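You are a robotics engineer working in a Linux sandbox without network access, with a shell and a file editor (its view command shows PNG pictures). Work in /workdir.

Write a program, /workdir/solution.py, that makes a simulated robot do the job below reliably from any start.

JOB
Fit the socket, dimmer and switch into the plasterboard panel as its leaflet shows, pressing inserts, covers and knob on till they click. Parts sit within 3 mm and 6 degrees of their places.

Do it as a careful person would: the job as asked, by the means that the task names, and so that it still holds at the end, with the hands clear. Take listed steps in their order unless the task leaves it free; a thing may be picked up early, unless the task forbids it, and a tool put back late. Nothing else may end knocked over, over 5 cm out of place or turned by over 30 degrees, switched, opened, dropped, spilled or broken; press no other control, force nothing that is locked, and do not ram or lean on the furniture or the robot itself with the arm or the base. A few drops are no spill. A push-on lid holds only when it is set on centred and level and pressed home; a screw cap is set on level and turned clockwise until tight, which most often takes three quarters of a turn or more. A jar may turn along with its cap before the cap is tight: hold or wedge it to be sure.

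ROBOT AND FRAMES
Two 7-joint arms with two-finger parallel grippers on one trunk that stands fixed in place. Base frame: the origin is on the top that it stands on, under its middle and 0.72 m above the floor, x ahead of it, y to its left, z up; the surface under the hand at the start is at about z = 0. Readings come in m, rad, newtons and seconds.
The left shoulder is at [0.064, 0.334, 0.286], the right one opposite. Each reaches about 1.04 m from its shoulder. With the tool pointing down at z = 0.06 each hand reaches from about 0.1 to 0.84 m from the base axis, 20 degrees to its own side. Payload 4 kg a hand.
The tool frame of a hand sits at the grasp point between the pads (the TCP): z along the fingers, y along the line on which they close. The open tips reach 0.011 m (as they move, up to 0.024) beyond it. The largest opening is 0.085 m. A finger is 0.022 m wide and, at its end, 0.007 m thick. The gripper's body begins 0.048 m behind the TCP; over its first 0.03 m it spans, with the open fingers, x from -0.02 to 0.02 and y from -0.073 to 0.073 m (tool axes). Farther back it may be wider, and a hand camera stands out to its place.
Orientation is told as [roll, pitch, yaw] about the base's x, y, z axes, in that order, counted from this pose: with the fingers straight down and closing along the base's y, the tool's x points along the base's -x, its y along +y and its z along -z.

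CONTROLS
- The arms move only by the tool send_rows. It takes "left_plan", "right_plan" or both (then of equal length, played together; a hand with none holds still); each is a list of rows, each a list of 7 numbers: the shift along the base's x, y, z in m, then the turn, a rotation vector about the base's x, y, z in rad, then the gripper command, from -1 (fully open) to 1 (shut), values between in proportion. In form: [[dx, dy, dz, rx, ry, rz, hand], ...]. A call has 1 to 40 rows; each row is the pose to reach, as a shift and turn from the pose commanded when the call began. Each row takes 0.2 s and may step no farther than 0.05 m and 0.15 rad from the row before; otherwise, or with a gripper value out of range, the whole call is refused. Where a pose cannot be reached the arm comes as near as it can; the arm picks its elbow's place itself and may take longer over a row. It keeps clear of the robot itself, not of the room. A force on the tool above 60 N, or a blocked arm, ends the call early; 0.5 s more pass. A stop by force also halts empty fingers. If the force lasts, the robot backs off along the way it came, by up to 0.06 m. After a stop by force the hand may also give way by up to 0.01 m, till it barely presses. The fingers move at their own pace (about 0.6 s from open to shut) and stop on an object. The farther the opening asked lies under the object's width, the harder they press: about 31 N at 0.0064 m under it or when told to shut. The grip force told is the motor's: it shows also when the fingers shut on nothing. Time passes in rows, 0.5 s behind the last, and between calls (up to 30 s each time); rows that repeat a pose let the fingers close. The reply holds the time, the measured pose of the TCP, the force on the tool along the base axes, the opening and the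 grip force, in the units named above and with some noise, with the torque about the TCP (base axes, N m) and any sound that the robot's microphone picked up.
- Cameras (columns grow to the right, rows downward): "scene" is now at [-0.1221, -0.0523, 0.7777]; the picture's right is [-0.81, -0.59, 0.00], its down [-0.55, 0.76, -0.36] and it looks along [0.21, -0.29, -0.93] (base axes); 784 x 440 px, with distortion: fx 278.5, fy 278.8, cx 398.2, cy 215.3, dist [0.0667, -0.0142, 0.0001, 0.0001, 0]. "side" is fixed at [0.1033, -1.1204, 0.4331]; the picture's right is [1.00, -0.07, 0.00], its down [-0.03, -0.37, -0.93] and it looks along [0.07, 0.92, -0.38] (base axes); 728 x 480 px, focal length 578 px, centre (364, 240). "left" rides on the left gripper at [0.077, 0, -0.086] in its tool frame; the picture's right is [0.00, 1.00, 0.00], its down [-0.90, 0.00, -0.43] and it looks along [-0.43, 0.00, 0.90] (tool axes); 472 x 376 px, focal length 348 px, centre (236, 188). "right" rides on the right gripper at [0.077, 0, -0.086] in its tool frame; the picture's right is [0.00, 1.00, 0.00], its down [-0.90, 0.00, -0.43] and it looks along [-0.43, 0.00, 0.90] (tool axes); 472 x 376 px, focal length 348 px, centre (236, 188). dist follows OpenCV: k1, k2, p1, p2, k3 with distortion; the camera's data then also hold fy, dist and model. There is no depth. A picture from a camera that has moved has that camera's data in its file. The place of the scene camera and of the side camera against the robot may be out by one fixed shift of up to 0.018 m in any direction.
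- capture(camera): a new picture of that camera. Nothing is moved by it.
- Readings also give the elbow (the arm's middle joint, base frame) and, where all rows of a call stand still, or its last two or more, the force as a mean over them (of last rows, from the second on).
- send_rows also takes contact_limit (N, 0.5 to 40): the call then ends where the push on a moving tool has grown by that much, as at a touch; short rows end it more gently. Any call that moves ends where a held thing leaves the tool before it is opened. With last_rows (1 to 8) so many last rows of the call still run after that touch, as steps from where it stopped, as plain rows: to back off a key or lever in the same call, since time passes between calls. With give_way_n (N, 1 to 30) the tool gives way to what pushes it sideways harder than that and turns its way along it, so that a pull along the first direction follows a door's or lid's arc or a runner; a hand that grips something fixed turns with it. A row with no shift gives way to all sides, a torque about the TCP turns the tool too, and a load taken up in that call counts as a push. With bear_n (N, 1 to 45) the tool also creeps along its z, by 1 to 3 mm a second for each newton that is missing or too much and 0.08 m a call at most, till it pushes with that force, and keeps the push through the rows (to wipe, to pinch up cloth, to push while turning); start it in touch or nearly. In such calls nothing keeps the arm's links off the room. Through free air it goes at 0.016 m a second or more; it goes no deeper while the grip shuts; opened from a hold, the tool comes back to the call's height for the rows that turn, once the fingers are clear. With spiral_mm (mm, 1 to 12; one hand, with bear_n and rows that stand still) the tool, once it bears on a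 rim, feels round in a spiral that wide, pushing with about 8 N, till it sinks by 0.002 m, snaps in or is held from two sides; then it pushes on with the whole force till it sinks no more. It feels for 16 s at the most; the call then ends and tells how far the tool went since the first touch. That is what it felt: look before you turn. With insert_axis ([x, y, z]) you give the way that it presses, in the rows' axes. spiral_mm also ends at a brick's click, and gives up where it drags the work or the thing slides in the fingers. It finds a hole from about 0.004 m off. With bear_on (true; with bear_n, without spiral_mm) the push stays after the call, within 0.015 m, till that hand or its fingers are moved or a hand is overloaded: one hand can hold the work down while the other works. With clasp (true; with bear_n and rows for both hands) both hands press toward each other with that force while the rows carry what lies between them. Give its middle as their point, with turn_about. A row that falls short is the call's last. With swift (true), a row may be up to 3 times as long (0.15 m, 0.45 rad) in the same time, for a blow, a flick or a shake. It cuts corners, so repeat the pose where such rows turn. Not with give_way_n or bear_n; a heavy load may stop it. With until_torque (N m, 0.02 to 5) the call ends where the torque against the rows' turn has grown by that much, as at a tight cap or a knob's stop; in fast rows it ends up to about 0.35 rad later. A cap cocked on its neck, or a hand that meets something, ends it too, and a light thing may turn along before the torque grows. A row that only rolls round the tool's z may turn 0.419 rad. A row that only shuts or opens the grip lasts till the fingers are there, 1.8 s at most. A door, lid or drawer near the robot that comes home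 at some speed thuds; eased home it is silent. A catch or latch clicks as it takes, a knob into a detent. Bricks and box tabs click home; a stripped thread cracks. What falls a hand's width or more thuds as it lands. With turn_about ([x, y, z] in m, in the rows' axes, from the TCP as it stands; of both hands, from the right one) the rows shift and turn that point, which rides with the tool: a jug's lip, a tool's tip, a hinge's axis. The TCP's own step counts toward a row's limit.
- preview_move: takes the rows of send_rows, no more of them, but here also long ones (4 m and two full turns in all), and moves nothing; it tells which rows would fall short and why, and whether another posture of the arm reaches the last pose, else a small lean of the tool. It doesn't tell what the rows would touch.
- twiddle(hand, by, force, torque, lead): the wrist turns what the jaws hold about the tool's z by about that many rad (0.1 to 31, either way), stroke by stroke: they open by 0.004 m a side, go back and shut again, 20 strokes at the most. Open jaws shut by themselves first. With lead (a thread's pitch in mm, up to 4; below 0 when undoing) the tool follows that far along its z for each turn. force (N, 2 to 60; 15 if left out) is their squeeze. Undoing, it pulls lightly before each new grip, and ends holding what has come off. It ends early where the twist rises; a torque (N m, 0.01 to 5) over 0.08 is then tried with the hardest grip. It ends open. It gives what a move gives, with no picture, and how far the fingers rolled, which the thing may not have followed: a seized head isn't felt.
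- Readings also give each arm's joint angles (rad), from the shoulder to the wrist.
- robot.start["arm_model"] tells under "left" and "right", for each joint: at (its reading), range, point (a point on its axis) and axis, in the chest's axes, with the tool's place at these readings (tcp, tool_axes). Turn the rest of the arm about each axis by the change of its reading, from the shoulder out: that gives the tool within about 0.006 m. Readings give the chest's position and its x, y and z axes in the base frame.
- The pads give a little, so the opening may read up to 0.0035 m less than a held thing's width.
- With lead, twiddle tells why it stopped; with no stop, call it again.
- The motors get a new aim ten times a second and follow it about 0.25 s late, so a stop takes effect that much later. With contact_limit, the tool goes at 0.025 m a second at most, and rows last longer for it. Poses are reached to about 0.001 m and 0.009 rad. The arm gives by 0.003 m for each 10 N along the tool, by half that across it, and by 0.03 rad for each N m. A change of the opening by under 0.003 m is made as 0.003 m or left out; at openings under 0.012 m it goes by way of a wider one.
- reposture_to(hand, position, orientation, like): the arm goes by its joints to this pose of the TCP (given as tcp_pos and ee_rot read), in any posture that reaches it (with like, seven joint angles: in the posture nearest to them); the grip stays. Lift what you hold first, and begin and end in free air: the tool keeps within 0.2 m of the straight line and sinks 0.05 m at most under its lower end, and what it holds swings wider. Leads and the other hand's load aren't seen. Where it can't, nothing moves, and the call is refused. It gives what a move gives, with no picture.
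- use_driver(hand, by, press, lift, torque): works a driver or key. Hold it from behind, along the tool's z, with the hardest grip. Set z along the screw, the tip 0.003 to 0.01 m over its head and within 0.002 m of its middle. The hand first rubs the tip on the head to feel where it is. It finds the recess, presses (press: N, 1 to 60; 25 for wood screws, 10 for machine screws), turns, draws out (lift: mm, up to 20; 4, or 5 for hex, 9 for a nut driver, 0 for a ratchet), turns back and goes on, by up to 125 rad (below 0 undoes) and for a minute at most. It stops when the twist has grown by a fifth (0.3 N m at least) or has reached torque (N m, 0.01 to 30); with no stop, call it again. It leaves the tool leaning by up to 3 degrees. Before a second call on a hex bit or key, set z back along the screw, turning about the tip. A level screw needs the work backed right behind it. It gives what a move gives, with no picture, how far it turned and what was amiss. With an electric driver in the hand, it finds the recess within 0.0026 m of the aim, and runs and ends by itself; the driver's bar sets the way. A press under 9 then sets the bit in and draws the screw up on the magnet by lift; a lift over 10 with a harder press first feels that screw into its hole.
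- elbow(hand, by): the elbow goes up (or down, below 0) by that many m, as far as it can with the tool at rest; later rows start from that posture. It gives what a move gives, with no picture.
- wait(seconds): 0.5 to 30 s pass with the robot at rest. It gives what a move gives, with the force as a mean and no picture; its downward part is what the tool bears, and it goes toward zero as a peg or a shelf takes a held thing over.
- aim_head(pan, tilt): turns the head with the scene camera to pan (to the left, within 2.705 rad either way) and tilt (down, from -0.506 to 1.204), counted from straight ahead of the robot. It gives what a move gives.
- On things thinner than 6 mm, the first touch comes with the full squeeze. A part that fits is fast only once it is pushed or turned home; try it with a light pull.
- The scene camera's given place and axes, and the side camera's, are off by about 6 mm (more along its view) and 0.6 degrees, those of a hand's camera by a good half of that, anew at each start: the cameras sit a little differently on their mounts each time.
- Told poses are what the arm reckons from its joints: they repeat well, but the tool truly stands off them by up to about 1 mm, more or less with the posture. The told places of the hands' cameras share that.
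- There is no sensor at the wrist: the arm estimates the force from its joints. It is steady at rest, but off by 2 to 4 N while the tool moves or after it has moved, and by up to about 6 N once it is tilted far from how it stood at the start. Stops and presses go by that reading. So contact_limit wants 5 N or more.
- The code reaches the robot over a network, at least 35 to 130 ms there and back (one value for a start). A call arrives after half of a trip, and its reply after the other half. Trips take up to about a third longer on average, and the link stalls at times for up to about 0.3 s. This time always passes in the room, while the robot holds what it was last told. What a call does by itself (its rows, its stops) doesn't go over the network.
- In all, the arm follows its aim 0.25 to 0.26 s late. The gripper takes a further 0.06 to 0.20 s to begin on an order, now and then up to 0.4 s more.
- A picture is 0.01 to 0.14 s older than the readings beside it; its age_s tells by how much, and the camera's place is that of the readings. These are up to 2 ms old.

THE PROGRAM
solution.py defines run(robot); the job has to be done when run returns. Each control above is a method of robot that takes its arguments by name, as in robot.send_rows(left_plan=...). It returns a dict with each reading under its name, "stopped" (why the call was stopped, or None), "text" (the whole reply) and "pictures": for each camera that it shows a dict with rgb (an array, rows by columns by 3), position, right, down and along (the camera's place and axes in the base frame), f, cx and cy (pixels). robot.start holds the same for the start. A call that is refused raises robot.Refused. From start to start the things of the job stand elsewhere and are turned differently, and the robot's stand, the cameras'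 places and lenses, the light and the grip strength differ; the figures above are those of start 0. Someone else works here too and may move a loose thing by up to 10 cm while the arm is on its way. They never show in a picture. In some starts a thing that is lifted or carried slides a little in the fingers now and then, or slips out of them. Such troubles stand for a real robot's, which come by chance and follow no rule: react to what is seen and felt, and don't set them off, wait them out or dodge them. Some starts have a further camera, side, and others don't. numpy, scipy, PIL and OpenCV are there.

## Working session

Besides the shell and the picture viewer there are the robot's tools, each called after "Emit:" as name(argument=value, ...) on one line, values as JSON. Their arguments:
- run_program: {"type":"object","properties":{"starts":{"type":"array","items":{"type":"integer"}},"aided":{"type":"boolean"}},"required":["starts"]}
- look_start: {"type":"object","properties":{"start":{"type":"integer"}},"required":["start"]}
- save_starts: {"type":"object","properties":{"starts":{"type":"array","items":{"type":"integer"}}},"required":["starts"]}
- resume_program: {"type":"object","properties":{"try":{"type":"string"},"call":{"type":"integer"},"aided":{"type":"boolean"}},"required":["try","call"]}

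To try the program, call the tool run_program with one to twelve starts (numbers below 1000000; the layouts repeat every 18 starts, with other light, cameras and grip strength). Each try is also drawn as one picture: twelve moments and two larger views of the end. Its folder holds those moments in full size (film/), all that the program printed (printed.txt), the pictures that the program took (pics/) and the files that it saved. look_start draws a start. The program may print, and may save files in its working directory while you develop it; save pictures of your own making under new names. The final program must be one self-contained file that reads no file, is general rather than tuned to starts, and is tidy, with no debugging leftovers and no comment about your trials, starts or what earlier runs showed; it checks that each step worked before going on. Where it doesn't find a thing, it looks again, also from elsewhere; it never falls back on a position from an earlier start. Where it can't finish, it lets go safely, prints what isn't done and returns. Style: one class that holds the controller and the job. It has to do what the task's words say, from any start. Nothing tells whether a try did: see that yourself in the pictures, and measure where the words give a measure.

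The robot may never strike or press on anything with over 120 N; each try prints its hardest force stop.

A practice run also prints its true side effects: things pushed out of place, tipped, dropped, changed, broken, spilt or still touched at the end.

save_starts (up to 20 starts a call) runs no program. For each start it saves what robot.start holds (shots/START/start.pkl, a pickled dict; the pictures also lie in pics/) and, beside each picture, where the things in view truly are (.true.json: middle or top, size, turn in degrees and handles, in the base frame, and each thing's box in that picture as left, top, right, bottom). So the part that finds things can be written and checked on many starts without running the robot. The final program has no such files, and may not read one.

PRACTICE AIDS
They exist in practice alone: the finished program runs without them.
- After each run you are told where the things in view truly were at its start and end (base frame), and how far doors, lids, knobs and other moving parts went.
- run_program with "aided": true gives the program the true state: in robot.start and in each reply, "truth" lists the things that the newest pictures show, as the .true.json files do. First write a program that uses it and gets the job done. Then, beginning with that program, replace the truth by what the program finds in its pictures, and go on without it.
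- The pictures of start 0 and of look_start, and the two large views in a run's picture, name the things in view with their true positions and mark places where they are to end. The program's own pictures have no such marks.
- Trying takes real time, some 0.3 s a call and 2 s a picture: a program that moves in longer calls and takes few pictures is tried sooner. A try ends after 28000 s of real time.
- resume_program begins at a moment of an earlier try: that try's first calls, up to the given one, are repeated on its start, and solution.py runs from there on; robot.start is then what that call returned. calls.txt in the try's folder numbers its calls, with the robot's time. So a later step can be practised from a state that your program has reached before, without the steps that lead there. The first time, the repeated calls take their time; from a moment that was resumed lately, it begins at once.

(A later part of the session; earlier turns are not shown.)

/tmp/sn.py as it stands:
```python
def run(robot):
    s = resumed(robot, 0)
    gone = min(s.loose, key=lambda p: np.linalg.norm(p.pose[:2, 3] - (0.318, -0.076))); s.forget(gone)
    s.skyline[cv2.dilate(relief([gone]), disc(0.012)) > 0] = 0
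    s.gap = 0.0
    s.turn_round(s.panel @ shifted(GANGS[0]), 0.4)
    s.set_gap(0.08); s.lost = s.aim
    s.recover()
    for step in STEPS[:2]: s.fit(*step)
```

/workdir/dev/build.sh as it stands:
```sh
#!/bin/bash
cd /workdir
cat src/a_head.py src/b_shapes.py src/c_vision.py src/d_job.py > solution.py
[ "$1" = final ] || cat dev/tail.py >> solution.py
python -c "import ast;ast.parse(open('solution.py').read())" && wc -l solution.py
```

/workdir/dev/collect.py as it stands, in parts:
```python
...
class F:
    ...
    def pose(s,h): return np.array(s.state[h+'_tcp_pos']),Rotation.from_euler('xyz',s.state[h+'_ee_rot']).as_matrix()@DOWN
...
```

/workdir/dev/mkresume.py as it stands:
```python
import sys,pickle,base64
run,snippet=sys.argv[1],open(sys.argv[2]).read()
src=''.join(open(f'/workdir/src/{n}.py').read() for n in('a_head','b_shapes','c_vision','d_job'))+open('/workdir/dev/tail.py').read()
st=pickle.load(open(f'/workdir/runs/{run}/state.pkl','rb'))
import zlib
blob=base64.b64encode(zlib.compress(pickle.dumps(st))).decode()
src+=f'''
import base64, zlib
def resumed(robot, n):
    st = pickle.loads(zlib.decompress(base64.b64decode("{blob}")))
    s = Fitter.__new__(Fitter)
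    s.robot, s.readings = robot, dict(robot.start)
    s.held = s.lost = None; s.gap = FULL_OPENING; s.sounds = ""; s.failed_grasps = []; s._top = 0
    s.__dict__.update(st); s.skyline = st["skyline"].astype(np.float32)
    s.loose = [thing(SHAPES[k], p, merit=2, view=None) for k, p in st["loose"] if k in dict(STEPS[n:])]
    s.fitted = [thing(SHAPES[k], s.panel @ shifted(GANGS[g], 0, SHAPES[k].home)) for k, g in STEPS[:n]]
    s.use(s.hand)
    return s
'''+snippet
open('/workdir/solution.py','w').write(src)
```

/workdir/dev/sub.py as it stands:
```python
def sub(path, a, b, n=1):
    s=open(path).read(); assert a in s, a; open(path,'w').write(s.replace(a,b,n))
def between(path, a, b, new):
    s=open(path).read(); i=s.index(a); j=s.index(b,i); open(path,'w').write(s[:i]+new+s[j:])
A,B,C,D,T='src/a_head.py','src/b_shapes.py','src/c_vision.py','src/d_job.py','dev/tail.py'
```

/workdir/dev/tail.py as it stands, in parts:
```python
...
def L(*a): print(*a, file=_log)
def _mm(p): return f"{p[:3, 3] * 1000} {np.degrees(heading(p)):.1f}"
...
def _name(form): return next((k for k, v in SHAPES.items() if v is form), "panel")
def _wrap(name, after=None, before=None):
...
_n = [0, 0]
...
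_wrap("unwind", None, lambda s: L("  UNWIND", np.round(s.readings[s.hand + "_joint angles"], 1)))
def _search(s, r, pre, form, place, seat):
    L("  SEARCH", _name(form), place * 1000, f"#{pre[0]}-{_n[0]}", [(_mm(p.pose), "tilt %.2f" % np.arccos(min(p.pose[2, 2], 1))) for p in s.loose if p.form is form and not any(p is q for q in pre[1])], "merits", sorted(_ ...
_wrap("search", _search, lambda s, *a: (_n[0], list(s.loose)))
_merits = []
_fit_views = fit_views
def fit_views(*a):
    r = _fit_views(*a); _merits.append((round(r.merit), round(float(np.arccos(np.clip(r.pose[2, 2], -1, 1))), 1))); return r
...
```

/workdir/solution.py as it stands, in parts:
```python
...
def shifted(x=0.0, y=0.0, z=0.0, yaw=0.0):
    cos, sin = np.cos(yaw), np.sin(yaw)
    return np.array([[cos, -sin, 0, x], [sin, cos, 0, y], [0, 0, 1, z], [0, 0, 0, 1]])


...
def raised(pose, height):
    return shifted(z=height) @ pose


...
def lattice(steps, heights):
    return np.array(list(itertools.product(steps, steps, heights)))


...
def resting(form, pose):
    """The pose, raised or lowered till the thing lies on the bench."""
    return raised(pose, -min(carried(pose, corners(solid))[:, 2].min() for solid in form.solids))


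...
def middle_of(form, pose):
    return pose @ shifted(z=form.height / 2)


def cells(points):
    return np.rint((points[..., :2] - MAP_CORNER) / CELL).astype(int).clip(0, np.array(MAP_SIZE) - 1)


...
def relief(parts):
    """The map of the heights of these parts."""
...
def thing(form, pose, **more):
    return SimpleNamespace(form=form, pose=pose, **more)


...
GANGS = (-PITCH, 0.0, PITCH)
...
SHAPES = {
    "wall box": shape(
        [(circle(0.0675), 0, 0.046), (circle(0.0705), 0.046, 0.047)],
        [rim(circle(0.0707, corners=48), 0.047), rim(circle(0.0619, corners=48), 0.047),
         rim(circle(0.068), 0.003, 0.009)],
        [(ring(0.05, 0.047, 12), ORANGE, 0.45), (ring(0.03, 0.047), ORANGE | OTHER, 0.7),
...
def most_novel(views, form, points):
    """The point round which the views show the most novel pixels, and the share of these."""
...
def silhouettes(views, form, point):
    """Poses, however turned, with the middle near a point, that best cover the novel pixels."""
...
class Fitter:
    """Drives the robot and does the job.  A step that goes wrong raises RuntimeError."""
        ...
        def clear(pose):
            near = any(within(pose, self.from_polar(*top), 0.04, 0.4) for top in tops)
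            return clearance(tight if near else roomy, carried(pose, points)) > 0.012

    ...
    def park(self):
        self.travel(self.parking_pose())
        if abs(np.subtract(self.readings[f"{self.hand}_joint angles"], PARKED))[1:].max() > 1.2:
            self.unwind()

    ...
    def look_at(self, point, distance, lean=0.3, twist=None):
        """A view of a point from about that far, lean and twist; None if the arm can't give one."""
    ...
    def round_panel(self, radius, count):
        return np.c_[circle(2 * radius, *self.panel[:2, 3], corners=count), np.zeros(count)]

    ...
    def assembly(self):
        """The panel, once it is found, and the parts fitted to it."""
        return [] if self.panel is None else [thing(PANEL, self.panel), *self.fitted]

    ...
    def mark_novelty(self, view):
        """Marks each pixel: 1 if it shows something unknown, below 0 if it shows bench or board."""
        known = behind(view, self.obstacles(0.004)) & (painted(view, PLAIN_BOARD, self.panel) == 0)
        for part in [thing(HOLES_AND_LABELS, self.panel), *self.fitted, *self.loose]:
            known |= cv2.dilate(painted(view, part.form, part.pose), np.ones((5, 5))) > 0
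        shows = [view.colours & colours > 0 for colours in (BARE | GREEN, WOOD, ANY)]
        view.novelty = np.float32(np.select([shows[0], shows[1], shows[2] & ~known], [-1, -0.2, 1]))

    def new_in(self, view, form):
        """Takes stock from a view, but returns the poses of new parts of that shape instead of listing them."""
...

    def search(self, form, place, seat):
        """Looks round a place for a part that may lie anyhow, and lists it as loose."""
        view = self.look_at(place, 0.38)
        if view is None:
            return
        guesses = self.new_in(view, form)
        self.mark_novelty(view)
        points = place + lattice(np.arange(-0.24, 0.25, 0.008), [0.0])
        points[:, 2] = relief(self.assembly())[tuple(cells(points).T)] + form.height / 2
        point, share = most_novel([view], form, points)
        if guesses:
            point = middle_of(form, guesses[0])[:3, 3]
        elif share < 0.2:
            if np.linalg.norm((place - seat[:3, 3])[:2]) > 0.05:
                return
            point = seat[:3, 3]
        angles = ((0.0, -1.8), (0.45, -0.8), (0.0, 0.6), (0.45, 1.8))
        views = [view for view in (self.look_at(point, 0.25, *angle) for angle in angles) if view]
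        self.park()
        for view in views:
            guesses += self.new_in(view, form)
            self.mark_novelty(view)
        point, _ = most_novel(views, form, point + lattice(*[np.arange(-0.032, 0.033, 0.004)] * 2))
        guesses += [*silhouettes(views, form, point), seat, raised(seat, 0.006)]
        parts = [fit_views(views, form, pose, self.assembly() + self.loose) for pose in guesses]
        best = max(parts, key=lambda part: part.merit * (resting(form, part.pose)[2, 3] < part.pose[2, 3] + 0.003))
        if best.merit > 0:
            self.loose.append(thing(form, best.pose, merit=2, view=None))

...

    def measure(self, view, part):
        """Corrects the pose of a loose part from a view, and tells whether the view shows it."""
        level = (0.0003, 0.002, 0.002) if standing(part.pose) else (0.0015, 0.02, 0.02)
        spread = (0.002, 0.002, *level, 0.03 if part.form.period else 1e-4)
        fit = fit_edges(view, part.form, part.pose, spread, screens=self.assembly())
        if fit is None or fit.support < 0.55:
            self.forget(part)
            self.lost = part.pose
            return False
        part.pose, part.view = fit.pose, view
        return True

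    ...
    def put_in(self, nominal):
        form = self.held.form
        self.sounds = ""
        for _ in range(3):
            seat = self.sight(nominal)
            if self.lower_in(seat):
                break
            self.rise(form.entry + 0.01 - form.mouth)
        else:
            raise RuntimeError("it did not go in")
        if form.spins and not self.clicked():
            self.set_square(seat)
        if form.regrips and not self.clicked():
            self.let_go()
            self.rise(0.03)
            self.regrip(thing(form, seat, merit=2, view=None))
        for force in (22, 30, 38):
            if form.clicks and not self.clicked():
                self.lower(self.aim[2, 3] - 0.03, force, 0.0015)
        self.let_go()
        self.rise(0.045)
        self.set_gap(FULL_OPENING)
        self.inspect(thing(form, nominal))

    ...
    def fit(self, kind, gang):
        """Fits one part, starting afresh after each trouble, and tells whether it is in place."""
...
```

```bash
cd /workdir && grep -v "travel" runs/035_start38/log.txt | cut -c1-200
```

```text
  TURN 22.9 w 0.0672 [0.3, 0.3, 1.0] 29.2
  RECOVER #2 pic 0  w 0.0799 [ 261.3 -208.   112. ] -134.5 sup 0.00 []
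== start ('wall box', 0)
  SEARCH wall box [ 261.9 -207.8    0. ] #6-22 [('[317.9 -76.2  -0.2] -0.0', 'tilt 0.00')] merits [(554, 0.0), (552, 0.0), (550, 0.0), (550, 0.0), (549, 0.0)]
  plan wall box [457.6 -44.8  -0. ] 7.5 cost 0.11 turn -158 lean -0.07 final
  plan wall box [317.9 -76.2  -0.2] -0.0 cost 0.11 turn -135 lean -0.07 final
  plan wall box [317.8 -76.3  -0.1] -0.0 cost -0.19 turn -135 lean -0.07 final
  measure True [-0.1  0.1 -0.1] [-0. -0.  0.] sup 0.96
  measure True [-0.  -0.   0.1] [-0. -0.  0.] sup 0.96
  held  [ 0.   0.3 -0.2] [ 3. -4. -0.] sup 0.95 top 0.13
  drift 1 [ 0.1 -0.5  0. ] [-0.  0. -1.] sup 0.77 n 112
   #47 t=186 {'contact_limit': 7} z=110.0 tip=92.4 F [-1.2, 0.8, 2.2] w 0.0672 the force on the tool changed by as much 
  WIGGLE sank 0.1 [-1.8, 0.3, 7.4]
   #49 t=192 {'contact_limit': 7} z=110.0 tip=92.4 F [-0.6, 0.3, 3.0] w 0.0672 the force on the tool changed by as much 
   #51 t=210 {'contact_limit': 7} z=110.1 tip=92.5 F [0.3, 1.8, 1.7] w 0.0672 the force on the tool changed by as much 
  lower_in False [ 1.3 -1.1 46.9] [ 3. -7. -1.]
  held  [0.1 0.1 0. ] [ 2. -2. -0.] sup 0.97 top 0.13
  drift 1 [ 0.1 -0.4 -0.1] [-0.  0. -1.] sup 0.89 n 135
   #58 t=217 {'contact_limit': 7} z=109.9 tip=92.2 F [-0.6, 0.4, 1.5] w 0.0672 the force on the tool changed by as much 
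  WIGGLE sank 0.2 [-0.3, 0.0, 6.5]
   #60 t=223 {'contact_limit': 7} z=109.8 tip=92.0 F [-0.9, 0.6, 1.6] w 0.0672 the force on the tool changed by as much 
   #62 t=242 {'contact_limit': 7} z=109.8 tip=92.1 F [0.2, 2.1, 1.7] w 0.0672 the force on the tool changed by as much 
  lower_in False [ 0.4 -0.7 46.8] [-6.  2.  9.]
  held  [0.2 0.7 0.3] [ 11. -10.  -0.] sup 0.91 top 0.13
  drift 1 [-0.  -0.2 -0.1] [-0.  0. -1.] sup 0.78 n 118
   #70 t=250 {'contact_limit': 7} z=109.9 tip=92.1 F [-0.7, 1.1, 1.6] w 0.0672 the force on the tool changed by as much 
  WIGGLE sank 0.1 [0.0, -1.1, 6.3]
   #72 t=256 {'contact_limit': 7} z=109.7 tip=91.9 F [-0.2, -0.1, 2.3] w 0.0672 the force on the tool changed by as much 
   #74 t=274 {'contact_limit': 7} z=109.3 tip=91.5 F [-1.4, 0.7, 2.7] w 0.0672 the force on the tool changed by as much 
  lower_in False [ 0.  -2.3 46.6] [-1.  1.  3.]
  RECOVER #75 pic 12 held w 0.0672 [ 261.1 -210.3  118.9] -134.9 sup 0.78 ['wall box: it did not go in']
   #78 t=284 {'contact_limit': 7} z=51.9 tip=34.1 F [-0.3, -0.2, 2.3] w 0.0672 the force on the tool changed by as much 
  plan wall box [317.7 -76.3  -0.1] -0.0 cost 0.11 turn -135 lean -0.07 final
  plan wall box [317.  -75.7   0.1] -1.5 cost -0.19 turn -135 lean -0.07 final
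  measure True [-0.  -0.3 -0.1] [-0. -0.  0.] sup 0.98
  measure True [ 0.2  0.1 -0.2] [-0. -1.  0.] sup 0.96
  held  [-0.6  0.3 -0.6] [ 3. -1. -0.] sup 0.96 top 0.13
  drift 1 [-0.1 -0.4 -0. ] [-0.  0. -1.] sup 0.73 n 107
   #100 t=318 {'contact_limit': 7} z=110.6 tip=93.0 F [-0.8, 0.6, 2.8] w 0.0672 the force on the tool changed by as much 
  WIGGLE sank 0.1 [-0.7, -1.7, 6.6]
   #102 t=324 {'contact_limit': 7} z=110.6 tip=93.0 F [-1.2, -0.6, 2.1] w 0.0672 the force on the tool changed by as much 
   #104 t=342 {'contact_limit': 7} z=110.4 tip=92.8 F [0.0, 0.6, 2.1] w 0.0672 the force on the tool changed by as much 
  lower_in False [-0.3  0.6 46.8] [-2. -6.  4.]
  held  [-0.   0.1  0.5] [ 0.  1. -0.] sup 0.95 top 0.13
  drift 1 [ 0.  -0.2  0.1] [-0.  0. -1.] sup 0.82 n 122
   #110 t=349 {'contact_limit': 7} z=110.4 tip=92.8 F [-1.2, 0.6, 1.0] w 0.0672 the force on the tool changed by as much 
  WIGGLE sank 0.2 [-0.1, -0.5, 7.0]
   #112 t=355 {'contact_limit': 7} z=110.3 tip=92.7 F [-1.0, 0.5, 2.3] w 0.0672 the force on the tool changed by as much 
   #114 t=373 {'contact_limit': 7} z=110.1 tip=92.5 F [-0.2, 0.8, 0.5] w 0.0672 the force on the tool changed by as much 
  lower_in False [-2.3  0.2 46.9] [ 5. -2. -2.]
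  held  [ 0.  -0.4  0.3] [-2.  1. -0.] sup 0.97 top 0.13
  drift 1 [-0.1 -0.3  0. ] [-0.  0. -1.] sup 0.87 n 128
   #122 t=382 {'contact_limit': 7} z=110.2 tip=92.5 F [-1.2, -0.2, 2.8] w 0.0672 the force on the tool changed by as much 
  WIGGLE sank 0.2 [-1.2, 0.2, 7.8]
   #124 t=388 {'contact_limit': 7} z=109.9 tip=92.2 F [-0.3, 1.2, 2.2] w 0.0672 the force on the tool changed by as much 
   #126 t=406 {'contact_limit': 7} z=109.8 tip=92.2 F [0.4, 0.0, 1.1] w 0.0672 the force on the tool changed by as much 
  lower_in False [ 0.   0.5 46.9] [-4.  3.  3.]
  RECOVER #127 pic 18 held w 0.0672 [ 259.4 -207.2  119.6] -134.9 sup 0.87 ['wall box: it did not go in']
   #130 t=415 {'contact_limit': 7} z=52.5 tip=34.9 F [-1.2, 0.7, 2.2] w 0.0672 the force on the tool changed by as much 
  plan wall box [317.2 -75.9  -0.2] -1.5 cost 0.11 turn -135 lean -0.07 final
  plan wall box [315.9 -75.1  -0. ] -0.0 cost -0.19 turn -135 lean -0.07 final
  measure True [-0.1 -0.  -0.1] [-0. -0.  0.] sup 0.97
  measure True [-0.   0.  -0.2] [-0. -0.  0.] sup 0.96
  held  [ 0.1  0.6 -0.2] [ 5. -3. -0.] sup 0.97 top 0.13
  drift 1 [ 0.  -0.4 -0.1] [-0.  0. -1.] sup 0.90 n 129
   #153 t=450 {'contact_limit': 7} z=110.0 tip=92.3 F [-0.2, -0.1, 2.2] w 0.0672 the force on the tool changed by as much 
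  WIGGLE sank 0.1 [-0.6, 1.5, 8.4]
   #155 t=456 {'contact_limit': 7} z=110.0 tip=92.3 F [-1.0, 0.8, 1.7] w 0.0672 the force on the tool changed by as much 
   #157 t=474 {'contact_limit': 7} z=110.0 tip=92.3 F [-0.7, 0.9, 1.9] w 0.0672 the force on the tool changed by as much 
  lower_in False [-0.8 -1.  46.9] [-5. -3.  4.]
  held  [0.1 0.2 0.2] [ 1.  0. -0.] sup 0.96 top 0.13
  drift 1 [ 0.1 -0.3  0. ] [-0.  0. -1.] sup 0.92 n 132
   #165 t=482 {'contact_limit': 7} z=110.0 tip=92.4 F [-0.3, 1.6, 0.4] w 0.0672 the force on the tool changed by as much 
  WIGGLE sank 0.1 [-0.2, -0.4, 7.2]
   #167 t=488 {'contact_limit': 7} z=110.0 tip=92.3 F [-0.8, 1.1, 2.1] w 0.0672 the force on the tool changed by as much 
   #169 t=506 {'contact_limit': 7} z=109.7 tip=92.1 F [-0.3, 0.3, 2.2] w 0.0672 the force on the tool changed by as much 
  lower_in False [-1.2  0.7 46.7] [2. 1. 5.]
  held  [-0.2 -0.   0.4] [-0. -0. -0.] sup 0.96 top 0.13
  drift 1 [-0.1 -0.3  0.1] [-0.  0. -1.] sup 0.79 n 115
   #175 t=513 {'contact_limit': 7} z=109.7 tip=92.1 F [-0.6, 0.7, 2.3] w 0.0672 the force on the tool changed by as much 
  WIGGLE sank 0.1 [-0.9, 0.8, 7.6]
   #177 t=519 {'contact_limit': 7} z=109.7 tip=92.1 F [-0.4, 1.5, 2.9] w 0.0672 the force on the tool changed by as much 
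   #179 t=537 {'contact_limit': 7} z=109.7 tip=92.1 F [-0.2, 1.2, 3.2] w 0.0672 the force on the tool changed by as much 
  lower_in False [-1.8 -1.5 47.1] [ 3. -2. -2.]
  RECOVER #180 pic 24 held w 0.0672 [ 258.6 -209.9  119.5] -135.1 sup 0.79 ['wall box: it did not go in']
   #183 t=546 {'contact_limit': 7} z=52.1 tip=34.4 F [-1.4, 0.4, 3.0] w 0.0672 the force on the tool changed by as much 
  plan wall box [315.7 -75.1  -0.3] -0.0 cost 0.11 turn -135 lean -0.07 final
  plan wall box [314.8 -74.7   0.2] 0.0 cost -0.19 turn -135 lean -0.07 final
  measure True [ 0.2  0.1 -0.3] [-0. -1.  0.] sup 0.95
  measure True [-0.4  0.1  0. ] [-1. -1. -0.] sup 0.95
  held  [-0.7 -0.2 -0.4] [ 1.  0. -0.] sup 0.97 top 0.13
  drift 1 [ 0.  -0.4 -0.1] [-0.  0. -1.] sup 0.88 n 129
   #203 t=578 {'contact_limit': 7} z=110.4 tip=92.8 F [-0.5, 0.6, 2.2] w 0.0672 the force on the tool changed by as much 
  WIGGLE sank 0.1 [-1.1, 0.4, 8.0]
   #205 t=585 {'contact_limit': 7} z=110.3 tip=92.7 F [-0.3, 0.3, 2.1] w 0.0672 the force on the tool changed by as much 
   #207 t=603 {'contact_limit': 7} z=110.2 tip=92.7 F [-0.1, 1.5, 2.8] w 0.0672 the force on the tool changed by as much 
  lower_in False [-0.6 -0.  46.9] [ 3. -5.  3.]
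  held  [-0.1  0.3  0.3] [-2.  3. -1.] sup 0.96 top 0.13
  drift 1 [ 0.1 -0.1 -0. ] [-0.  0. -1.] sup 0.88 n 131
   #215 t=611 {'contact_limit': 7} z=110.3 tip=92.7 F [0.0, -0.2, 2.4] w 0.0672 the force on the tool changed by as much 
  WIGGLE sank 0.3 [-0.1, -0.3, 7.8]
   #217 t=617 {'contact_limit': 7} z=110.0 tip=92.4 F [-0.5, 1.0, 1.6] w 0.0672 the force on the tool changed by as much 
   #219 t=636 {'contact_limit': 7} z=109.8 tip=92.2 F [-0.2, -0.1, 2.1] w 0.0672 the force on the tool changed by as much 
  lower_in False [-1.2  0.3 46.8] [-3. -2. -2.]
  held  [-0.1  0.1  0.3] [ 3. -0. -0.] sup 0.94 top 0.13
  drift 1 [-0.1 -0.2 -0. ] [-0.  0. -0.] sup 0.91 n 136
   #227 t=644 {'contact_limit': 7} z=110.1 tip=92.5 F [-1.4, 0.0, 2.0] w 0.0672 the force on the tool changed by as much 
  WIGGLE sank 0.3 [-1.0, 0.0, 6.7]
   #229 t=650 {'contact_limit': 7} z=109.9 tip=92.3 F [-1.4, 0.8, 2.7] w 0.0672 the force on the tool changed by as much 
   #231 t=668 {'contact_limit': 7} z=109.4 tip=91.8 F [0.5, 0.0, 0.9] w 0.0672 the force on the tool changed by as much 
  lower_in False [-0.2  0.1 46.6] [-1. -0.  1.]
  RECOVER #232 pic 30 held w 0.0672 [ 260.5 -208.1  119.7] -134.9 sup 0.91 ['wall box: it did not go in']
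   #235 t=678 {'contact_limit': 7} z=51.9 tip=34.3 F [-0.1, 1.3, 3.6] w 0.0672 the force on the tool changed by as much 
  plan wall box [314.7 -74.5  -0.1] -0.0 cost 0.11 turn -135 lean -0.07 final
  plan wall box [314.1 -74.8   0. ] 1.5 cost -0.19 turn -135 lean -0.07 final
  measure True [ 0.   0.1 -0.2] [-0. -1.  0.] sup 0.94
  measure True [-0.2 -0.2 -0. ] [-0. -1. -0.] sup 0.97
  held  [-0.4  0.3  0.3] [ 1.  1. -0.] sup 0.99 top 0.13
  drift 1 [-0.1 -0.3  0.1] [-0.  0. -1.] sup 0.84 n 125
   #259 t=714 {'contact_limit': 7} z=109.5 tip=91.9 F [-0.8, 0.4, 2.6] w 0.0672 the force on the tool changed by as much 
  WIGGLE sank 0.1 [-2.0, 1.3, 6.7]
   #261 t=720 {'contact_limit': 7} z=109.4 tip=91.8 F [-1.1, 0.8, 1.9] w 0.0672 the force on the tool changed by as much 
   #263 t=739 {'contact_limit': 7} z=109.5 tip=91.9 F [-0.1, 0.4, 2.8] w 0.0672 the force on the tool changed by as much 
  lower_in False [-0.4  0.3 46.8] [-1. -4.  6.]
  held  [0.1 0.2 0.2] [ 2. -2. -0.] sup 0.94 top 0.13
  drift 1 [ 0.  -0.3  0. ] [-0.  0. -1.] sup 0.77 n 112
   #271 t=747 {'contact_limit': 7} z=109.8 tip=92.1 F [-0.9, 1.2, 2.8] w 0.0672 the force on the tool changed by as much 
  WIGGLE sank 0.2 [-1.1, 1.5, 7.5]
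   #273 t=753 {'contact_limit': 7} z=109.3 tip=91.6 F [-0.5, 0.9, 2.2] w 0.0672 the force on the tool changed by as much 
   #275 t=771 {'contact_limit': 7} z=109.4 tip=91.7 F [0.4, 1.5, 1.2] w 0.0672 the force on the tool changed by as much 
  lower_in False [-1.4  0.1 46.9] [-3.  2.  1.]
  held  [0.3 0.1 0.1] [ 0. -0. -0.] sup 0.98 top 0.13
  drift 1 [ 0.3 -0.3  0. ] [-0.  0. -1.] sup 0.80 n 116
   #282 t=778 {'contact_limit': 7} z=109.4 tip=91.8 F [-0.6, 0.4, 2.8] w 0.0672 the force on the tool changed by as much 
  WIGGLE sank 0.1 [0.7, 0.4, 6.4]
   #284 t=785 {'contact_limit': 7} z=109.5 tip=91.9 F [-0.7, 0.3, 1.6] w 0.0672 the force on the tool changed by as much 
   #286 t=803 {'contact_limit': 7} z=109.2 tip=91.6 F [-0.1, -0.3, 2.7] w 0.0672 the force on the tool changed by as much 
  lower_in False [-1.   0.4 46.8] [ 1. -2.  3.]
  RECOVER #287 pic 36 held w 0.0672 [ 259.2 -208.2  118.9] -134.8 sup 0.80 ['wall box: it did not go in']
   #290 t=812 {'contact_limit': 7} z=52.0 tip=34.4 F [-0.3, 0.9, 2.4] w 0.0672 the force on the tool changed by as much 
  plan wall box [313.9 -74.9  -0.2] 1.5 cost 0.11 turn -135 lean -0.07 final
  plan wall box [313.1 -75.1  -0.1] -0.0 cost -0.19 turn -135 lean -0.07 final
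  measure True [-0.1 -0.  -0.3] [-0. -1.  0.] sup 0.97
  measure True [-0.1 -0.1  0.2] [-0. -0. -0.] sup 0.97
  held  [-0.4  0.7  0.1] [ 1.  0. -0.] sup 0.96 top 0.13
  drift 1 [ 0.1 -0.2 -0.1] [-0.  0. -1.] sup 0.85 n 121
   #310 t=845 {'contact_limit': 7} z=109.9 tip=92.3 F [-0.5, 0.2, 2.2] w 0.0672 the force on the tool changed by as much 
  WIGGLE sank 0.1 [-0.5, 0.1, 7.3]
   #312 t=852 {'contact_limit': 7} z=109.8 tip=92.2 F [-0.3, 0.5, 2.5] w 0.0672 the force on the tool changed by as much 
   #314 t=870 {'contact_limit': 7} z=109.7 tip=92.1 F [-1.0, -0.4, 2.5] w 0.0672 the force on the tool changed by as much 
  lower_in False [-0.8  0.4 47. ] [-3. -5.  6.]
  held  [ 0.1 -0.1  0.2] [-1.  2. -0.] sup 0.97 top 0.13
  drift 1 [ 0.2 -0.2  0. ] [-0.  0. -1.] sup 0.84 n 123
   #322 t=878 {'contact_limit': 7} z=109.7 tip=92.1 F [-0.6, 0.7, 1.8] w 0.0672 the force on the tool changed by as much 
  WIGGLE sank 0.1 [-0.2, -0.2, 7.9]
   #324 t=884 {'contact_limit': 7} z=109.6 tip=92.0 F [-0.9, 0.8, 3.1] w 0.0672 the force on the tool changed by as much 
   #326 t=903 {'contact_limit': 7} z=109.8 tip=92.2 F [-0.4, 0.3, 3.1] w 0.0672 the force on the tool changed by as much 
  lower_in False [-1.4 -0.1 47.1] [4. 2. 2.]
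  held  [-0.3 -0.2 -0. ] [-2.  1. -0.] sup 0.97 top 0.13
  drift 1 [ 0.  -0.4 -0.1] [-0.  0. -1.] sup 0.85 n 122
   #334 t=911 {'contact_limit': 7} z=109.7 tip=92.1 F [-0.2, 1.0, 2.6] w 0.0672 the force on the tool changed by as much 
  WIGGLE sank 0.2 [-1.3, 1.7, 7.2]
   #336 t=917 {'contact_limit': 7} z=109.6 tip=92.0 F [-1.0, 0.7, 1.4] w 0.0672 the force on the tool changed by as much 
   #338 t=935 {'contact_limit': 7} z=109.1 tip=91.5 F [-0.7, 0.4, 1.9] w 0.0672 the force on the tool changed by as much 
  lower_in False [-1.2 -0.9 46.5] [ 2. -0.  0.]
  RECOVER #339 pic 42 held w 0.0672 [ 258.6 -209.3  119. ] -135.0 sup 0.85 ['wall box: it did not go in']
  plan wall box [313.  -75.2  -0.1] -0.0 cost 0.11 turn -135 lean -0.07 final
  plan wall box [312.3 -74.6  -0. ] 1.5 cost -0.19 turn -135 lean -0.07 final
  measure True [ 0.1 -0.3  0. ] [-0. -0.  0.] sup 0.96
  measure True [-0.1  0.1 -0.2] [-0. -1.  0.] sup 0.97
  held  [-0.2  0.3 -0.2] [ 4. -4. -0.] sup 0.97 top 0.13
  drift 1 [ 0.1 -0.2 -0. ] [-0.  0. -1.] sup 0.87 n 129
   #367 t=983 {'contact_limit': 7} z=110.0 tip=92.4 F [-0.1, 0.7, 1.6] w 0.0672 the force on the tool changed by as much 
  WIGGLE sank 0.1 [-1.9, 0.3, 8.1]
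   #369 t=989 {'contact_limit': 7} z=109.9 tip=92.2 F [-0.6, 0.8, 2.7] w 0.0672 the force on the tool changed by as much 
   #371 t=1007 {'contact_limit': 7} z=109.4 tip=91.8 F [-0.8, 1.2, 1.3] w 0.0672 the force on the tool changed by as much 
  lower_in False [-0.9  0.2 46.3] [-1. -3.  8.]
  held  [-0.2  0.3  0.8] [ 4. -0. -0.] sup 0.93 top 0.13
  drift 1 [-0.  -0.1 -0. ] [-0.  0. -0.] sup 0.89 n 132
   #379 t=1015 {'contact_limit': 7} z=109.5 tip=91.8 F [-1.4, 0.9, 1.7] w 0.0672 the force on the tool changed by as much 
  WIGGLE sank 0.3 [-1.1, -1.0, 6.1]
   #381 t=1022 {'contact_limit': 7} z=109.2 tip=91.5 F [-0.9, 0.0, 2.2] w 0.0672 the force on the tool changed by as much 
   #383 t=1040 {'contact_limit': 7} z=109.0 tip=91.3 F [-1.3, 1.3, 0.7] w 0.0672 the force on the tool changed by as much 
  lower_in False [-1.6  0.2 46.7] [ 2.  4. -3.]
  held  [ 0.2 -0.1  0.5] [ 2. -3. -0.] sup 0.92 top 0.13
  drift 1 [-0.2 -0.1 -0. ] [-0.  0. -1.] sup 0.85 n 126
   #388 t=1045 {'contact_limit': 7} z=108.9 tip=91.2 F [-0.5, 1.0, 2.8] w 0.0672 the force on the tool changed by as much 
  WIGGLE sank 0.2 [-0.9, -0.9, 6.8]
   #390 t=1051 {'contact_limit': 7} z=108.8 tip=91.1 F [-0.9, 0.7, 2.3] w 0.0672 the force on the tool changed by as much 
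   #392 t=1070 {'contact_limit': 7} z=109.0 tip=91.3 F [2.6, 0.3, 2.0] w 0.0672 the force on the tool changed by as much 
  lower_in False [-0.9 -0.3 47.2] [ -5.  -8. -13.]
  RECOVER #393 pic 48 held w 0.0672 [ 258.4 -208.2  118.1] -134.8 sup 0.85 ['wall box: it did not go in']
   #396 t=1079 {'contact_limit': 7} z=51.3 tip=33.6 F [-1.1, 0.5, 3.9] w 0.0672 the force on the tool changed by as much 
  plan wall box [312.3 -74.8  -0.2] 1.5 cost 0.11 turn -135 lean -0.07 final
  plan wall box [311.4 -74.9   0.1] 0.0 cost -0.19 turn -135 lean -0.07 final
  measure True [ 0.3 -0.2 -0.3] [-0. -1.  0.] sup 0.95
  measure True [-0.   0.1  0.1] [-0. -0.  0.] sup 0.97
  held  [0.  0.8 0.1] [-2.  2. -0.] sup 0.98 top 0.13
  drift 1 [ 0.  -0.3 -0. ] [-0.  0. -1.] sup 0.84 n 125
   #422 t=1116 {'contact_limit': 7} z=109.7 tip=92.2 F [-0.7, 0.5, 2.9] w 0.0672 the force on the tool changed by as much 
  WIGGLE sank 0.0 [-0.6, 1.4, 7.5]
   #424 t=1122 {'contact_limit': 7} z=109.8 tip=92.3 F [-0.5, 1.4, 2.9] w 0.0672 the force on the tool changed by as much 
   #426 t=1140 {'contact_limit': 7} z=109.7 tip=92.2 F [-0.9, 0.4, 3.1] w 0.0672 the force on the tool changed by as much 
  lower_in False [-1.1  1.  46.8] [ 0. -5.  6.]
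  held  [-0.1 -0.1  0.1] [ 0.  2. -0.] sup 0.96 top 0.13
  drift 1 [ 0.1 -0.2 -0. ] [-0.  0. -1.] sup 0.84 n 124
   #433 t=1148 {'contact_limit': 7} z=109.7 tip=92.1 F [-0.9, 0.1, 2.2] w 0.0672 the force on the tool changed by as much 
  WIGGLE sank 0.1 [-1.8, -1.1, 7.2]
   #435 t=1154 {'contact_limit': 7} z=109.6 tip=92.0 F [-0.7, -0.2, 2.7] w 0.0672 the force on the tool changed by as much 
   #437 t=1172 {'contact_limit': 7} z=109.5 tip=91.9 F [-1.8, 1.4, 2.0] w 0.0672 the force on the tool changed by as much 
  lower_in False [-0.7  1.  46.8] [4. 4. 2.]
  held  [0.1 0.4 0.1] [ 5. -5. -0.] sup 0.99 top 0.13
  drift 1 [ 0.1  0.  -0.1] [-0.  0. -1.] sup 0.78 n 115
   #444 t=1180 {'contact_limit': 7} z=109.4 tip=91.8 F [-0.6, -0.2, 2.6] w 0.0672 the force on the tool changed by as much 
  WIGGLE sank 0.1 [0.6, -0.6, 7.9]
   #446 t=1186 {'contact_limit': 7} z=109.4 tip=91.8 F [0.5, 1.0, 2.3] w 0.0672 the force on the tool changed by as much 
   #448 t=1204 {'contact_limit': 7} z=109.4 tip=91.8 F [0.0, -0.2, 2.3] w 0.0672 the force on the tool changed by as much 
  lower_in False [-0.6  0.2 46.8] [-4. -2.  0.]
  RECOVER #449 pic 54 held w 0.0672 [ 258.9 -208.1  119. ] -134.9 sup 0.78 ['wall box: it did not go in']
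   #452 t=1213 {'contact_limit': 7} z=52.1 tip=34.4 F [-1.2, 0.9, 3.2] w 0.0672 the force on the tool changed by as much 
  plan wall box [311.7 -75.   -0.1] -0.0 cost 0.11 turn -135 lean -0.07 final
  plan wall box [310.9 -74.6   0. ] 1.5 cost -0.19 turn -135 lean -0.07 final
  measure True [-0.4 -0.1 -0.1] [-0. -1.  0.] sup 0.95
  measure True [ 0. -0. -0.] [-0. -0. -0.] sup 0.96
  held  [-0.6  0.3 -0.7] [-3.  1. -0.] sup 0.97 top 0.13
  drift 1 [-0.2 -0.   0.1] [-0.  0. -1.] sup 0.82 n 120
   #475 t=1248 {'contact_limit': 7} z=110.9 tip=93.3 F [-1.5, 0.7, 3.0] w 0.0672 the force on the tool changed by as much 
  WIGGLE sank 0.1 [-0.6, 1.9, 7.8]
   #477 t=1254 {'contact_limit': 7} z=110.8 tip=93.3 F [-0.7, 1.5, 2.1] w 0.0672 the force on the tool changed by as much 
   #479 t=1272 {'contact_limit': 7} z=110.3 tip=92.8 F [-0.5, -0.2, 0.8] w 0.0672 the force on the tool changed by as much 
  lower_in False [-0.8 -0.7 46.6] [ 1. -5.  2.]
  held  [ 0.  -0.3  0.4] [-2.  2. -0.] sup 0.96 top 0.13
  drift 1 [-0.  -0.2 -0. ] [-0.  0. -1.] sup 0.83 n 121
   #487 t=1280 {'contact_limit': 7} z=110.5 tip=92.9 F [0.0, 0.7, 2.3] w 0.0672 the force on the tool changed by as much 
  WIGGLE sank 0.1 [-0.3, -0.1, 6.9]
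   #489 t=1287 {'contact_limit': 7} z=110.6 tip=93.1 F [-0.4, 0.8, 2.1] w 0.0672 the force on the tool changed by as much 
   #491 t=1305 {'contact_limit': 7} z=110.3 tip=92.8 F [-0.4, 1.8, 2.1] w 0.0672 the force on the tool changed by as much 
  lower_in False [-0.6 -0.7 47.1] [-1.  1. -5.]
  held  [ 0.3  0.  -0.1] [ 3. -4. -0.] sup 0.97 top 0.13
  drift 1 [ 0.2 -0.2 -0. ] [-0.  0. -1.] sup 0.75 n 110
   #498 t=1312 {'contact_limit': 7} z=110.4 tip=92.8 F [-2.0, 0.5, 2.5] w 0.0672 the force on the tool changed by as much 
  WIGGLE sank 0.2 [-1.0, -0.2, 7.2]
   #500 t=1318 {'contact_limit': 7} z=110.4 tip=92.9 F [-1.4, 0.7, 2.7] w 0.0672 the force on the tool changed by as much 
   #502 t=1337 {'contact_limit': 7} z=109.8 tip=92.2 F [-1.0, 0.5, 1.0] w 0.0672 the force on the tool changed by as much 
  lower_in False [-0.4 -0.2 46.5] [4. 1. 2.]
  RECOVER #503 pic 60 held w 0.0672 [ 260.2 -208.1  120.4] -134.8 sup 0.75 ['wall box: it did not go in']
== ('wall box', 0) False t=1355 #509
== start ('wall box', 1)
  plan wall box [148.2 -66.2   0. ] -31.5 cost 0.24 turn -158 lean -0.14 final
  plan wall box [148.3 -65.9  -0.3] -31.5 cost -0.06 turn -158 lean -0.14 final
  measure False [0. 0. 0.] [0. 0. 0.] sup 0.02
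  RECOVER #516 pic 62  w 0.0853 [152.9 -66.8  70. ] 170.9 sup 0.02 ['wall box: it was not between the fingers']
  SEARCH wall box [148.3 -65.9  -0. ] #520-536 [('[309.3 -74.4  -0. ] 0.0', 'tilt 0.00'), ('[226.6 -62.3   0.2] -28.5', 'tilt 0.01')] merits [(554, 0.0), (554, 0.0), (552, 0.0), (546, 0.0), (546, 0.0)
  plan wall box [226.6 -62.3   0.2] -28.5 cost 0.23 turn -158 lean -0.14 final
  plan wall box [226.5 -62.1  -0.2] -27.0 cost -0.07 turn -158 lean -0.14 final
  measure True [-0.1  0.1 -0. ] [0. 0. 0.] sup 0.95
  measure True [-0.   0.1  0.2] [ 0.  1. -0.] sup 0.91
  held  [ 0.6  1.1 -0.4] [ 4. -4.  0.] sup 0.97 top 0.13
  drift 1 [0. 0. 0.] [0. 0. 0.] sup 0.56 n 109
   #559 t=1460 {'contact_limit': 7} z=75.9 tip=57.6 F [-0.6, 1.1, 4.6] w 0.0672 the force on the tool changed by as much 
  lower_in True [ 0.2  0.1 11.9] [ 3.  3. -3.]
  drift 1 [-0.3  0.  -0.1] [-0.  0.  1.] sup 0.74 n 198
  inspect [-0.   0.3 -0.6] [-1.  6. -0.] sup 1.00 n 144
== ('wall box', 1) True t=1464 #563
```

```bash
cd /workdir && cat > /tmp/e.py <<'E'
exec(open('dev/sub.py').read())
s=open(D).read()
a=s.index("    def search("); b=s.index("    def measure(")
s=s[:a]+'''    def study(self, form, point, guesses):
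        """Looks at a point from four sides for a part that may lie anyhow; lists it if it is there."""
        angles = ((0.0, -1.8), (0.45, -0.8), (0.0, 0.6), (0.45, 1.8))
        views = [view for view in (self.look_at(point, 0.25, *angle) for angle in angles) if view]
        self.park()
        for view in views:
            guesses = guesses + self.new_in(view, form)
            self.mark_novelty(view)
        point, _ = most_novel(views, form, point + lattice(*[np.arange(-0.032, 0.033, 0.004)] * 2))
        screens = self.assembly() + self.loose
        fits = [fit_views(views, form, pose, screens) for pose in guesses + silhouettes(views, form, point)]
        fits = [fit for fit in fits if fit.merit > 0 and resting(form, fit.pose)[2, 3] < fit.pose[2, 3] + 0.003]
        if fits:
            self.loose.append(thing(form, max(fits, key=lambda fit: fit.merit).pose, merit=2, view=None))
        return bool(fits)

    def study_seat(self, form, seat):
        return self.study(form, middle_of(form, seat)[:3, 3], [seat, raised(seat, 0.006)])

    def search(self, form, place):
        """Looks round a place, and studies the likeliest thing there that is not yet known."""
        view = self.look_at(place, 0.38)
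        if view is None:
            return
        guesses = self.new_in(view, form)
        self.mark_novelty(view)
        points = place + lattice(np.arange(-0.24, 0.25, 0.008), [0.0])
        points[:, 2] = relief(self.assembly())[tuple(cells(points).T)] + form.height / 2
        point, share = most_novel([view], form, points)
        if guesses or share > 0.2:
            self.study(form, middle_of(form, guesses[0])[:3, 3] if guesses else point, guesses)

    def find(self, form, seat):
        """Looks about, first where a part was lost, till a loose one of that shape is known."""
        if self.lost is not None:
            place, self.lost = self.lost[:3, 3] * (1, 1, 0), None
            self.park()
            if np.linalg.norm((place - seat[:3, 3])[:2]) > 0.06 or not self.study_seat(form, seat):
                self.search(form, place)
        places = [self.panel[:3, 3], *self.round_panel(0.22, 7), None, *self.round_panel(0.42, 10),
                  *self.round_panel(0.12, 5), *self.round_panel(0.32, 9)]
        for place in places:
            if any(part.form is form for part in self.loose):
                return
            if place is None:
                self.study_seat(form, seat)
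            else:
                self.search(form, place)
        raise LookupError("a part was not found")

'''+s[b:]
open(D,'w').write(s)
sub(D,"""        else:
            raise RuntimeError("it did not go in")
""","""        else:
            self.lost = nominal
            raise RuntimeError("it did not go in")
""")
between(T,"def _search(","_merits = []",'''def _study(s, r, pre, form, point, guesses):
    L("  SEARCH", _name(form), point * 1000, f"#{pre[0]}-{_n[0]}", [(_mm(p.pose), "tilt %.2f" % np.arccos(min(p.pose[2, 2], 1))) for p in s.loose if p.form is form and not any(p is q for q in pre[1])], "merits", sorted(_merits)[::-1][:4]); _merits.clear()
_wrap("study", _study, lambda s, *a: (_n[0], list(s.loose)))
''')
E
python /tmp/e.py; grep -n "_merits = \[\]" dev/tail.py; sed -i 's/(0.318, -0.076)/(0.458, -0.045)/' /tmp/sn.py; python dev/mkresume.py 031_start38 /tmp/sn.py; python -c "import ast;ast.parse(open('solution.py').read())"
```

```text
60:_merits = []
```

Emit:
resume_program(try="031_start38", call=52)

```text
start 38: the program ran to its end; ended at 185 s after 56 calls; force stops 0; side effects: none; picture: runs/036_start38/film.png
truly, at the start (base frame, m): wall box middle [0.148, -0.066, 0.024], turned -122.0 degrees; wall box middle [0.318, -0.076, 0.024], turned -90.0 degrees; wall box middle [0.458, -0.045, 0.024], turned -82.0 degrees; triple frame middle [0.424, -0.291, 0.006], turned -94.0 degrees; socket insert middle [0.378, -0.472, 0.02], turned -118.0 degrees; dimmer insert middle [0.181, -0.51, 0.028], turned -94.0 degrees; switch insert middle [0.276, -0.482, 0.02], turned -94.0 degrees; socket cover middle [0.153, 0.079, 0.007], turned -100.0 degrees; dimmer cover middle [0.149, -0.601, 0.007], turned -91.0 degrees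; switch rocker middle [0.348, 0.022, 0.007], turned -99.0 degrees; dimmer knob middle [0.34, -0.607, 0.008], turned -58.0 degrees; wing nut middle [0.43, 0.17, 0.012], turned -120.0 degrees; worn stator middle [0.34, 0.155, 0.05], turned -90.0 degrees; panel leaflet middle [0.606, -0.352, 0.133], turned -93.0 degrees; wing nut middle [0.43, 0.245, 0.012], turned -70.0 degrees; new stator middle [0.24, 0.16, 0.05], turned -90.0 degrees
truly, at the end (base frame, m): wall box middle [0.26, -0.281, 0.034], turned -91.0 degrees; wall box middle [0.318, -0.076, 0.024], turned -90.0 degrees; wall box middle [0.26, -0.208, 0.034], turned -91.0 degrees; triple frame middle [0.424, -0.291, 0.006], turned -94.0 degrees; socket insert middle [0.378, -0.472, 0.02], turned -118.0 degrees; dimmer insert middle [0.181, -0.51, 0.028], turned -94.0 degrees; switch insert middle [0.276, -0.482, 0.02], turned -94.0 degrees; socket cover middle [0.153, 0.079, 0.007], turned -100.0 degrees; dimmer cover middle [0.149, -0.601, 0.007], turned -91.0 degrees; switch rocker middle [0.348, 0.022, 0.007], turned -99.0 degrees; dimmer knob middle [0.34, -0.607, 0.008], turned -58.0 degrees; scrap tray middle [0.275, 0.545, 0.018], turned -90.0 degrees; panel leaflet middle [0.606, -0.352, 0.133], turned -93.0 degrees; outlet flange middle [0.405, 0.375, 0.027], turned -87.0 degrees; pump leaflet middle [0.649, 0.335, 0.133], turned -90.0 degrees; wing nut middle [0.43, 0.245, 0.012], turned -70.0 degrees
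```

```bash
cd /workdir && grep -v "travel\|measure\|drift\|held" runs/036_start38/log.txt | cut -c1-200 | head -24
```

```text
  TURN 22.9 w 0.0672 [0.3, 0.3, 1.0] 29.2
  RECOVER #2 pic 0  w 0.0799 [ 261.3 -208.   112. ] -134.5 sup 0.00 []
== start ('wall box', 0)
  SEARCH wall box [ 259.8 -208.6   33.8] #6-19 [('[148.2 -65.9  -0. ] -39.0', 'tilt 0.00'), ('[318.  -76.1  -0. ] 0.0', 'tilt 0.00'), ('[ 260.5 -209.5    9.7] -90.0', 'tilt 0.01')] merits [(564, 0.0),
  inspect [ 0.9 -0.7 -0.3] [ -1.   1. 157.] sup 0.99 n 142
   #23 t=144 {'contact_limit': 7} z=79.2 tip=57.4 F [-0.5, 1.4, 2.1] w 0.0551 the force on the tool changed by as much 
  TURN -9.0 w 0.0556 [-2.2, 3.2, 8.6] 1.5
  inspect [ 0.5 -0.4 -0.4] [ 1. -1. -0.] sup 0.99 n 142
== ('wall box', 0) True t=150 #29
== start ('wall box', 1)
  plan wall box [148.2 -65.9  -0. ] -39.0 cost 0.25 turn -158 lean -0.14 final
  plan wall box [147.6 -65.9  -0.2] -33.0 cost -0.06 turn -158 lean -0.14 final
   #52 t=180 {'contact_limit': 7} z=75.6 tip=57.3 F [0.2, -0.5, 3.9] w 0.0672 the force on the tool changed by as much 
  lower_in True [ 0.2  0.1 12. ] [ 4. -2.  5.]
  inspect [-0.5 -1.1 -0.7] [ 2.  3. -0.] sup 0.99 n 142
== ('wall box', 1) True t=185 #56
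```

```bash
cd /workdir && dev/build.sh && cat >> solution.py <<'E'

_fit = Fitter.fit
def _probe(s, kind, gang):
    form = SHAPES[kind]; seat = s.panel @ shifted(GANGS[gang], 0, form.home)
    def test(tag):
        keep = list(s.loose)
        L("PROBE", tag, kind); s.park(); r = s.study_seat(form, seat)
        s.loose = keep
    if len(s.fitted) >= 2: test("empty")
    r = _fit(s, kind, gang)
    if r and len(s.fitted) >= 4:
        part = s.fitted.pop(); test("full"); s.fitted.append(part)
    return r
Fitter.fit = _probe
E
```

```text
1531 solution.py
```

Emit:
run_program(starts=[42,40])

```text
start 42: the program ran to its end; ended at 1362 s after 633 calls; force stops 0; side effects: none; picture: runs/037_start42/film.png
truly, at the start (base frame, m): wall box middle [0.102, -0.103, 0.024], turned -100.0 degrees; wall box middle [0.241, -0.052, 0.024], turned -104.0 degrees; wall box middle [0.465, -0.031, 0.024], turned -129.0 degrees; triple frame middle [0.425, -0.243, 0.006], turned -86.0 degrees; socket insert middle [0.404, -0.492, 0.02], turned -108.0 degrees; switch insert middle [0.283, -0.513, 0.02], turned -113.0 degrees; socket cover middle [0.118, 0.009, 0.007], turned -104.0 degrees; dimmer cover middle [0.293, -0.646, 0.007], turned -98.0 degrees; switch rocker middle [0.367, 0.049, 0.007], turned -80.0 degrees; dimmer knob middle [0.412, -0.617, 0.008], turned -86.0 degrees; panel leaflet middle [0.614, -0.32, 0.133], turned -96.0 degrees; wing nut middle [0.43, 0.17, 0.012], turned -120.0 degrees; worn stator middle [0.34, 0.155, 0.05], turned -90.0 degrees; wing nut middle [0.43, 0.245, 0.012], turned -70.0 degrees; new stator middle [0.24, 0.16, 0.05], turned -90.0 degrees; pump leaflet middle [0.649, 0.335, 0.133], turned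 -90.0 degrees
truly, at the end (base frame, m): wall box middle [0.26, -0.351, 0.034], turned -91.0 degrees; wall box middle [0.26, -0.208, 0.034], turned -87.0 degrees; wall box middle [0.26, -0.28, 0.034], turned -91.0 degrees; triple frame middle [0.26, -0.28, 0.062], turned -90.0 degrees; socket insert middle [0.26, -0.209, 0.05], turned -90.0 degrees; switch insert middle [0.26, -0.351, 0.05], turned -90.0 degrees; socket cover middle [0.26, -0.209, 0.066], turned -90.0 degrees; dimmer cover middle [0.26, -0.28, 0.066], turned -90.0 degrees; switch rocker middle [0.26, -0.351, 0.066], turned -90.0 degrees; dimmer knob middle [0.26, -0.28, 0.082], turned -42.0 degrees; outlet flange middle [0.405, 0.375, 0.027], turned -87.0 degrees; panel leaflet middle [0.614, -0.32, 0.133], turned -96.0 degrees; pump leaflet middle [0.649, 0.335, 0.133], turned -90.0 degrees; wing nut middle [0.43, 0.245, 0.012], turned -70.0 degrees
socket insert: it slipped out of the fingers

start 40: the program ran to its end; ended at 1302 s after 613 calls; force stops 0; side effects: none; picture: runs/037_start40/film.png
truly, at the start (base frame, m): wall box middle [0.224, -0.07, 0.024], turned -82.0 degrees; wall box middle [0.316, -0.04, 0.024], turned -94.0 degrees; wall box middle [0.422, 0.001, 0.024], turned -118.0 degrees; triple frame middle [0.398, -0.27, 0.006], turned -77.0 degrees; socket insert middle [0.41, -0.572, 0.02], turned -93.0 degrees; dimmer insert middle [0.205, -0.502, 0.028], turned -72.0 degrees; switch insert middle [0.314, -0.523, 0.02], turned -72.0 degrees; socket cover middle [0.228, 0.039, 0.007], turned -116.0 degrees; dimmer cover middle [0.151, -0.632, 0.007], turned -63.0 degrees; switch rocker middle [0.329, 0.063, 0.007], turned -83.0 degrees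; dimmer knob middle [0.359, -0.651, 0.008], turned -68.0 degrees; worn stator middle [0.34, 0.155, 0.05], turned -90.0 degrees; wing nut middle [0.43, 0.17, 0.012], turned -120.0 degrees; new stator middle [0.24, 0.16, 0.05], turned -90.0 degrees; panel leaflet middle [0.609, -0.284, 0.133], turned -90.0 degrees; wing nut middle [0.43, 0.245, 0.012], turned -70.0 degrees
truly, at the end (base frame, m): wall box middle [0.26, -0.209, 0.034], turned -90.0 degrees; wall box middle [0.26, -0.28, 0.034], turned -87.0 degrees; wall box middle [0.26, -0.351, 0.034], turned -88.0 degrees; triple frame middle [0.26, -0.28, 0.062], turned -90.0 degrees; socket insert middle [0.26, -0.209, 0.05], turned -90.0 degrees; dimmer insert middle [0.26, -0.28, 0.057], turned -90.0 degrees; switch insert middle [0.26, -0.351, 0.05], turned -90.0 degrees; socket cover middle [0.26, -0.209, 0.066], turned -90.0 degrees; dimmer cover middle [0.26, -0.28, 0.066], turned -90.0 degrees; switch rocker middle [0.26, -0.351, 0.066], turned -90.0 degrees; dimmer knob middle [0.26, -0.28, 0.082], turned -46.0 degrees; scrap tray middle [0.275, 0.545, 0.018], turned -90.0 degrees; outlet flange middle [0.405, 0.375, 0.027], turned -87.0 degrees; panel leaflet middle [0.609, -0.284, 0.133], turned -90.0 degrees; pump leaflet middle [0.649, 0.335, 0.133], turned -90.0 degrees; wing nut middle [0.43, 0.245, 0.012], turned -70.0 degrees
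```

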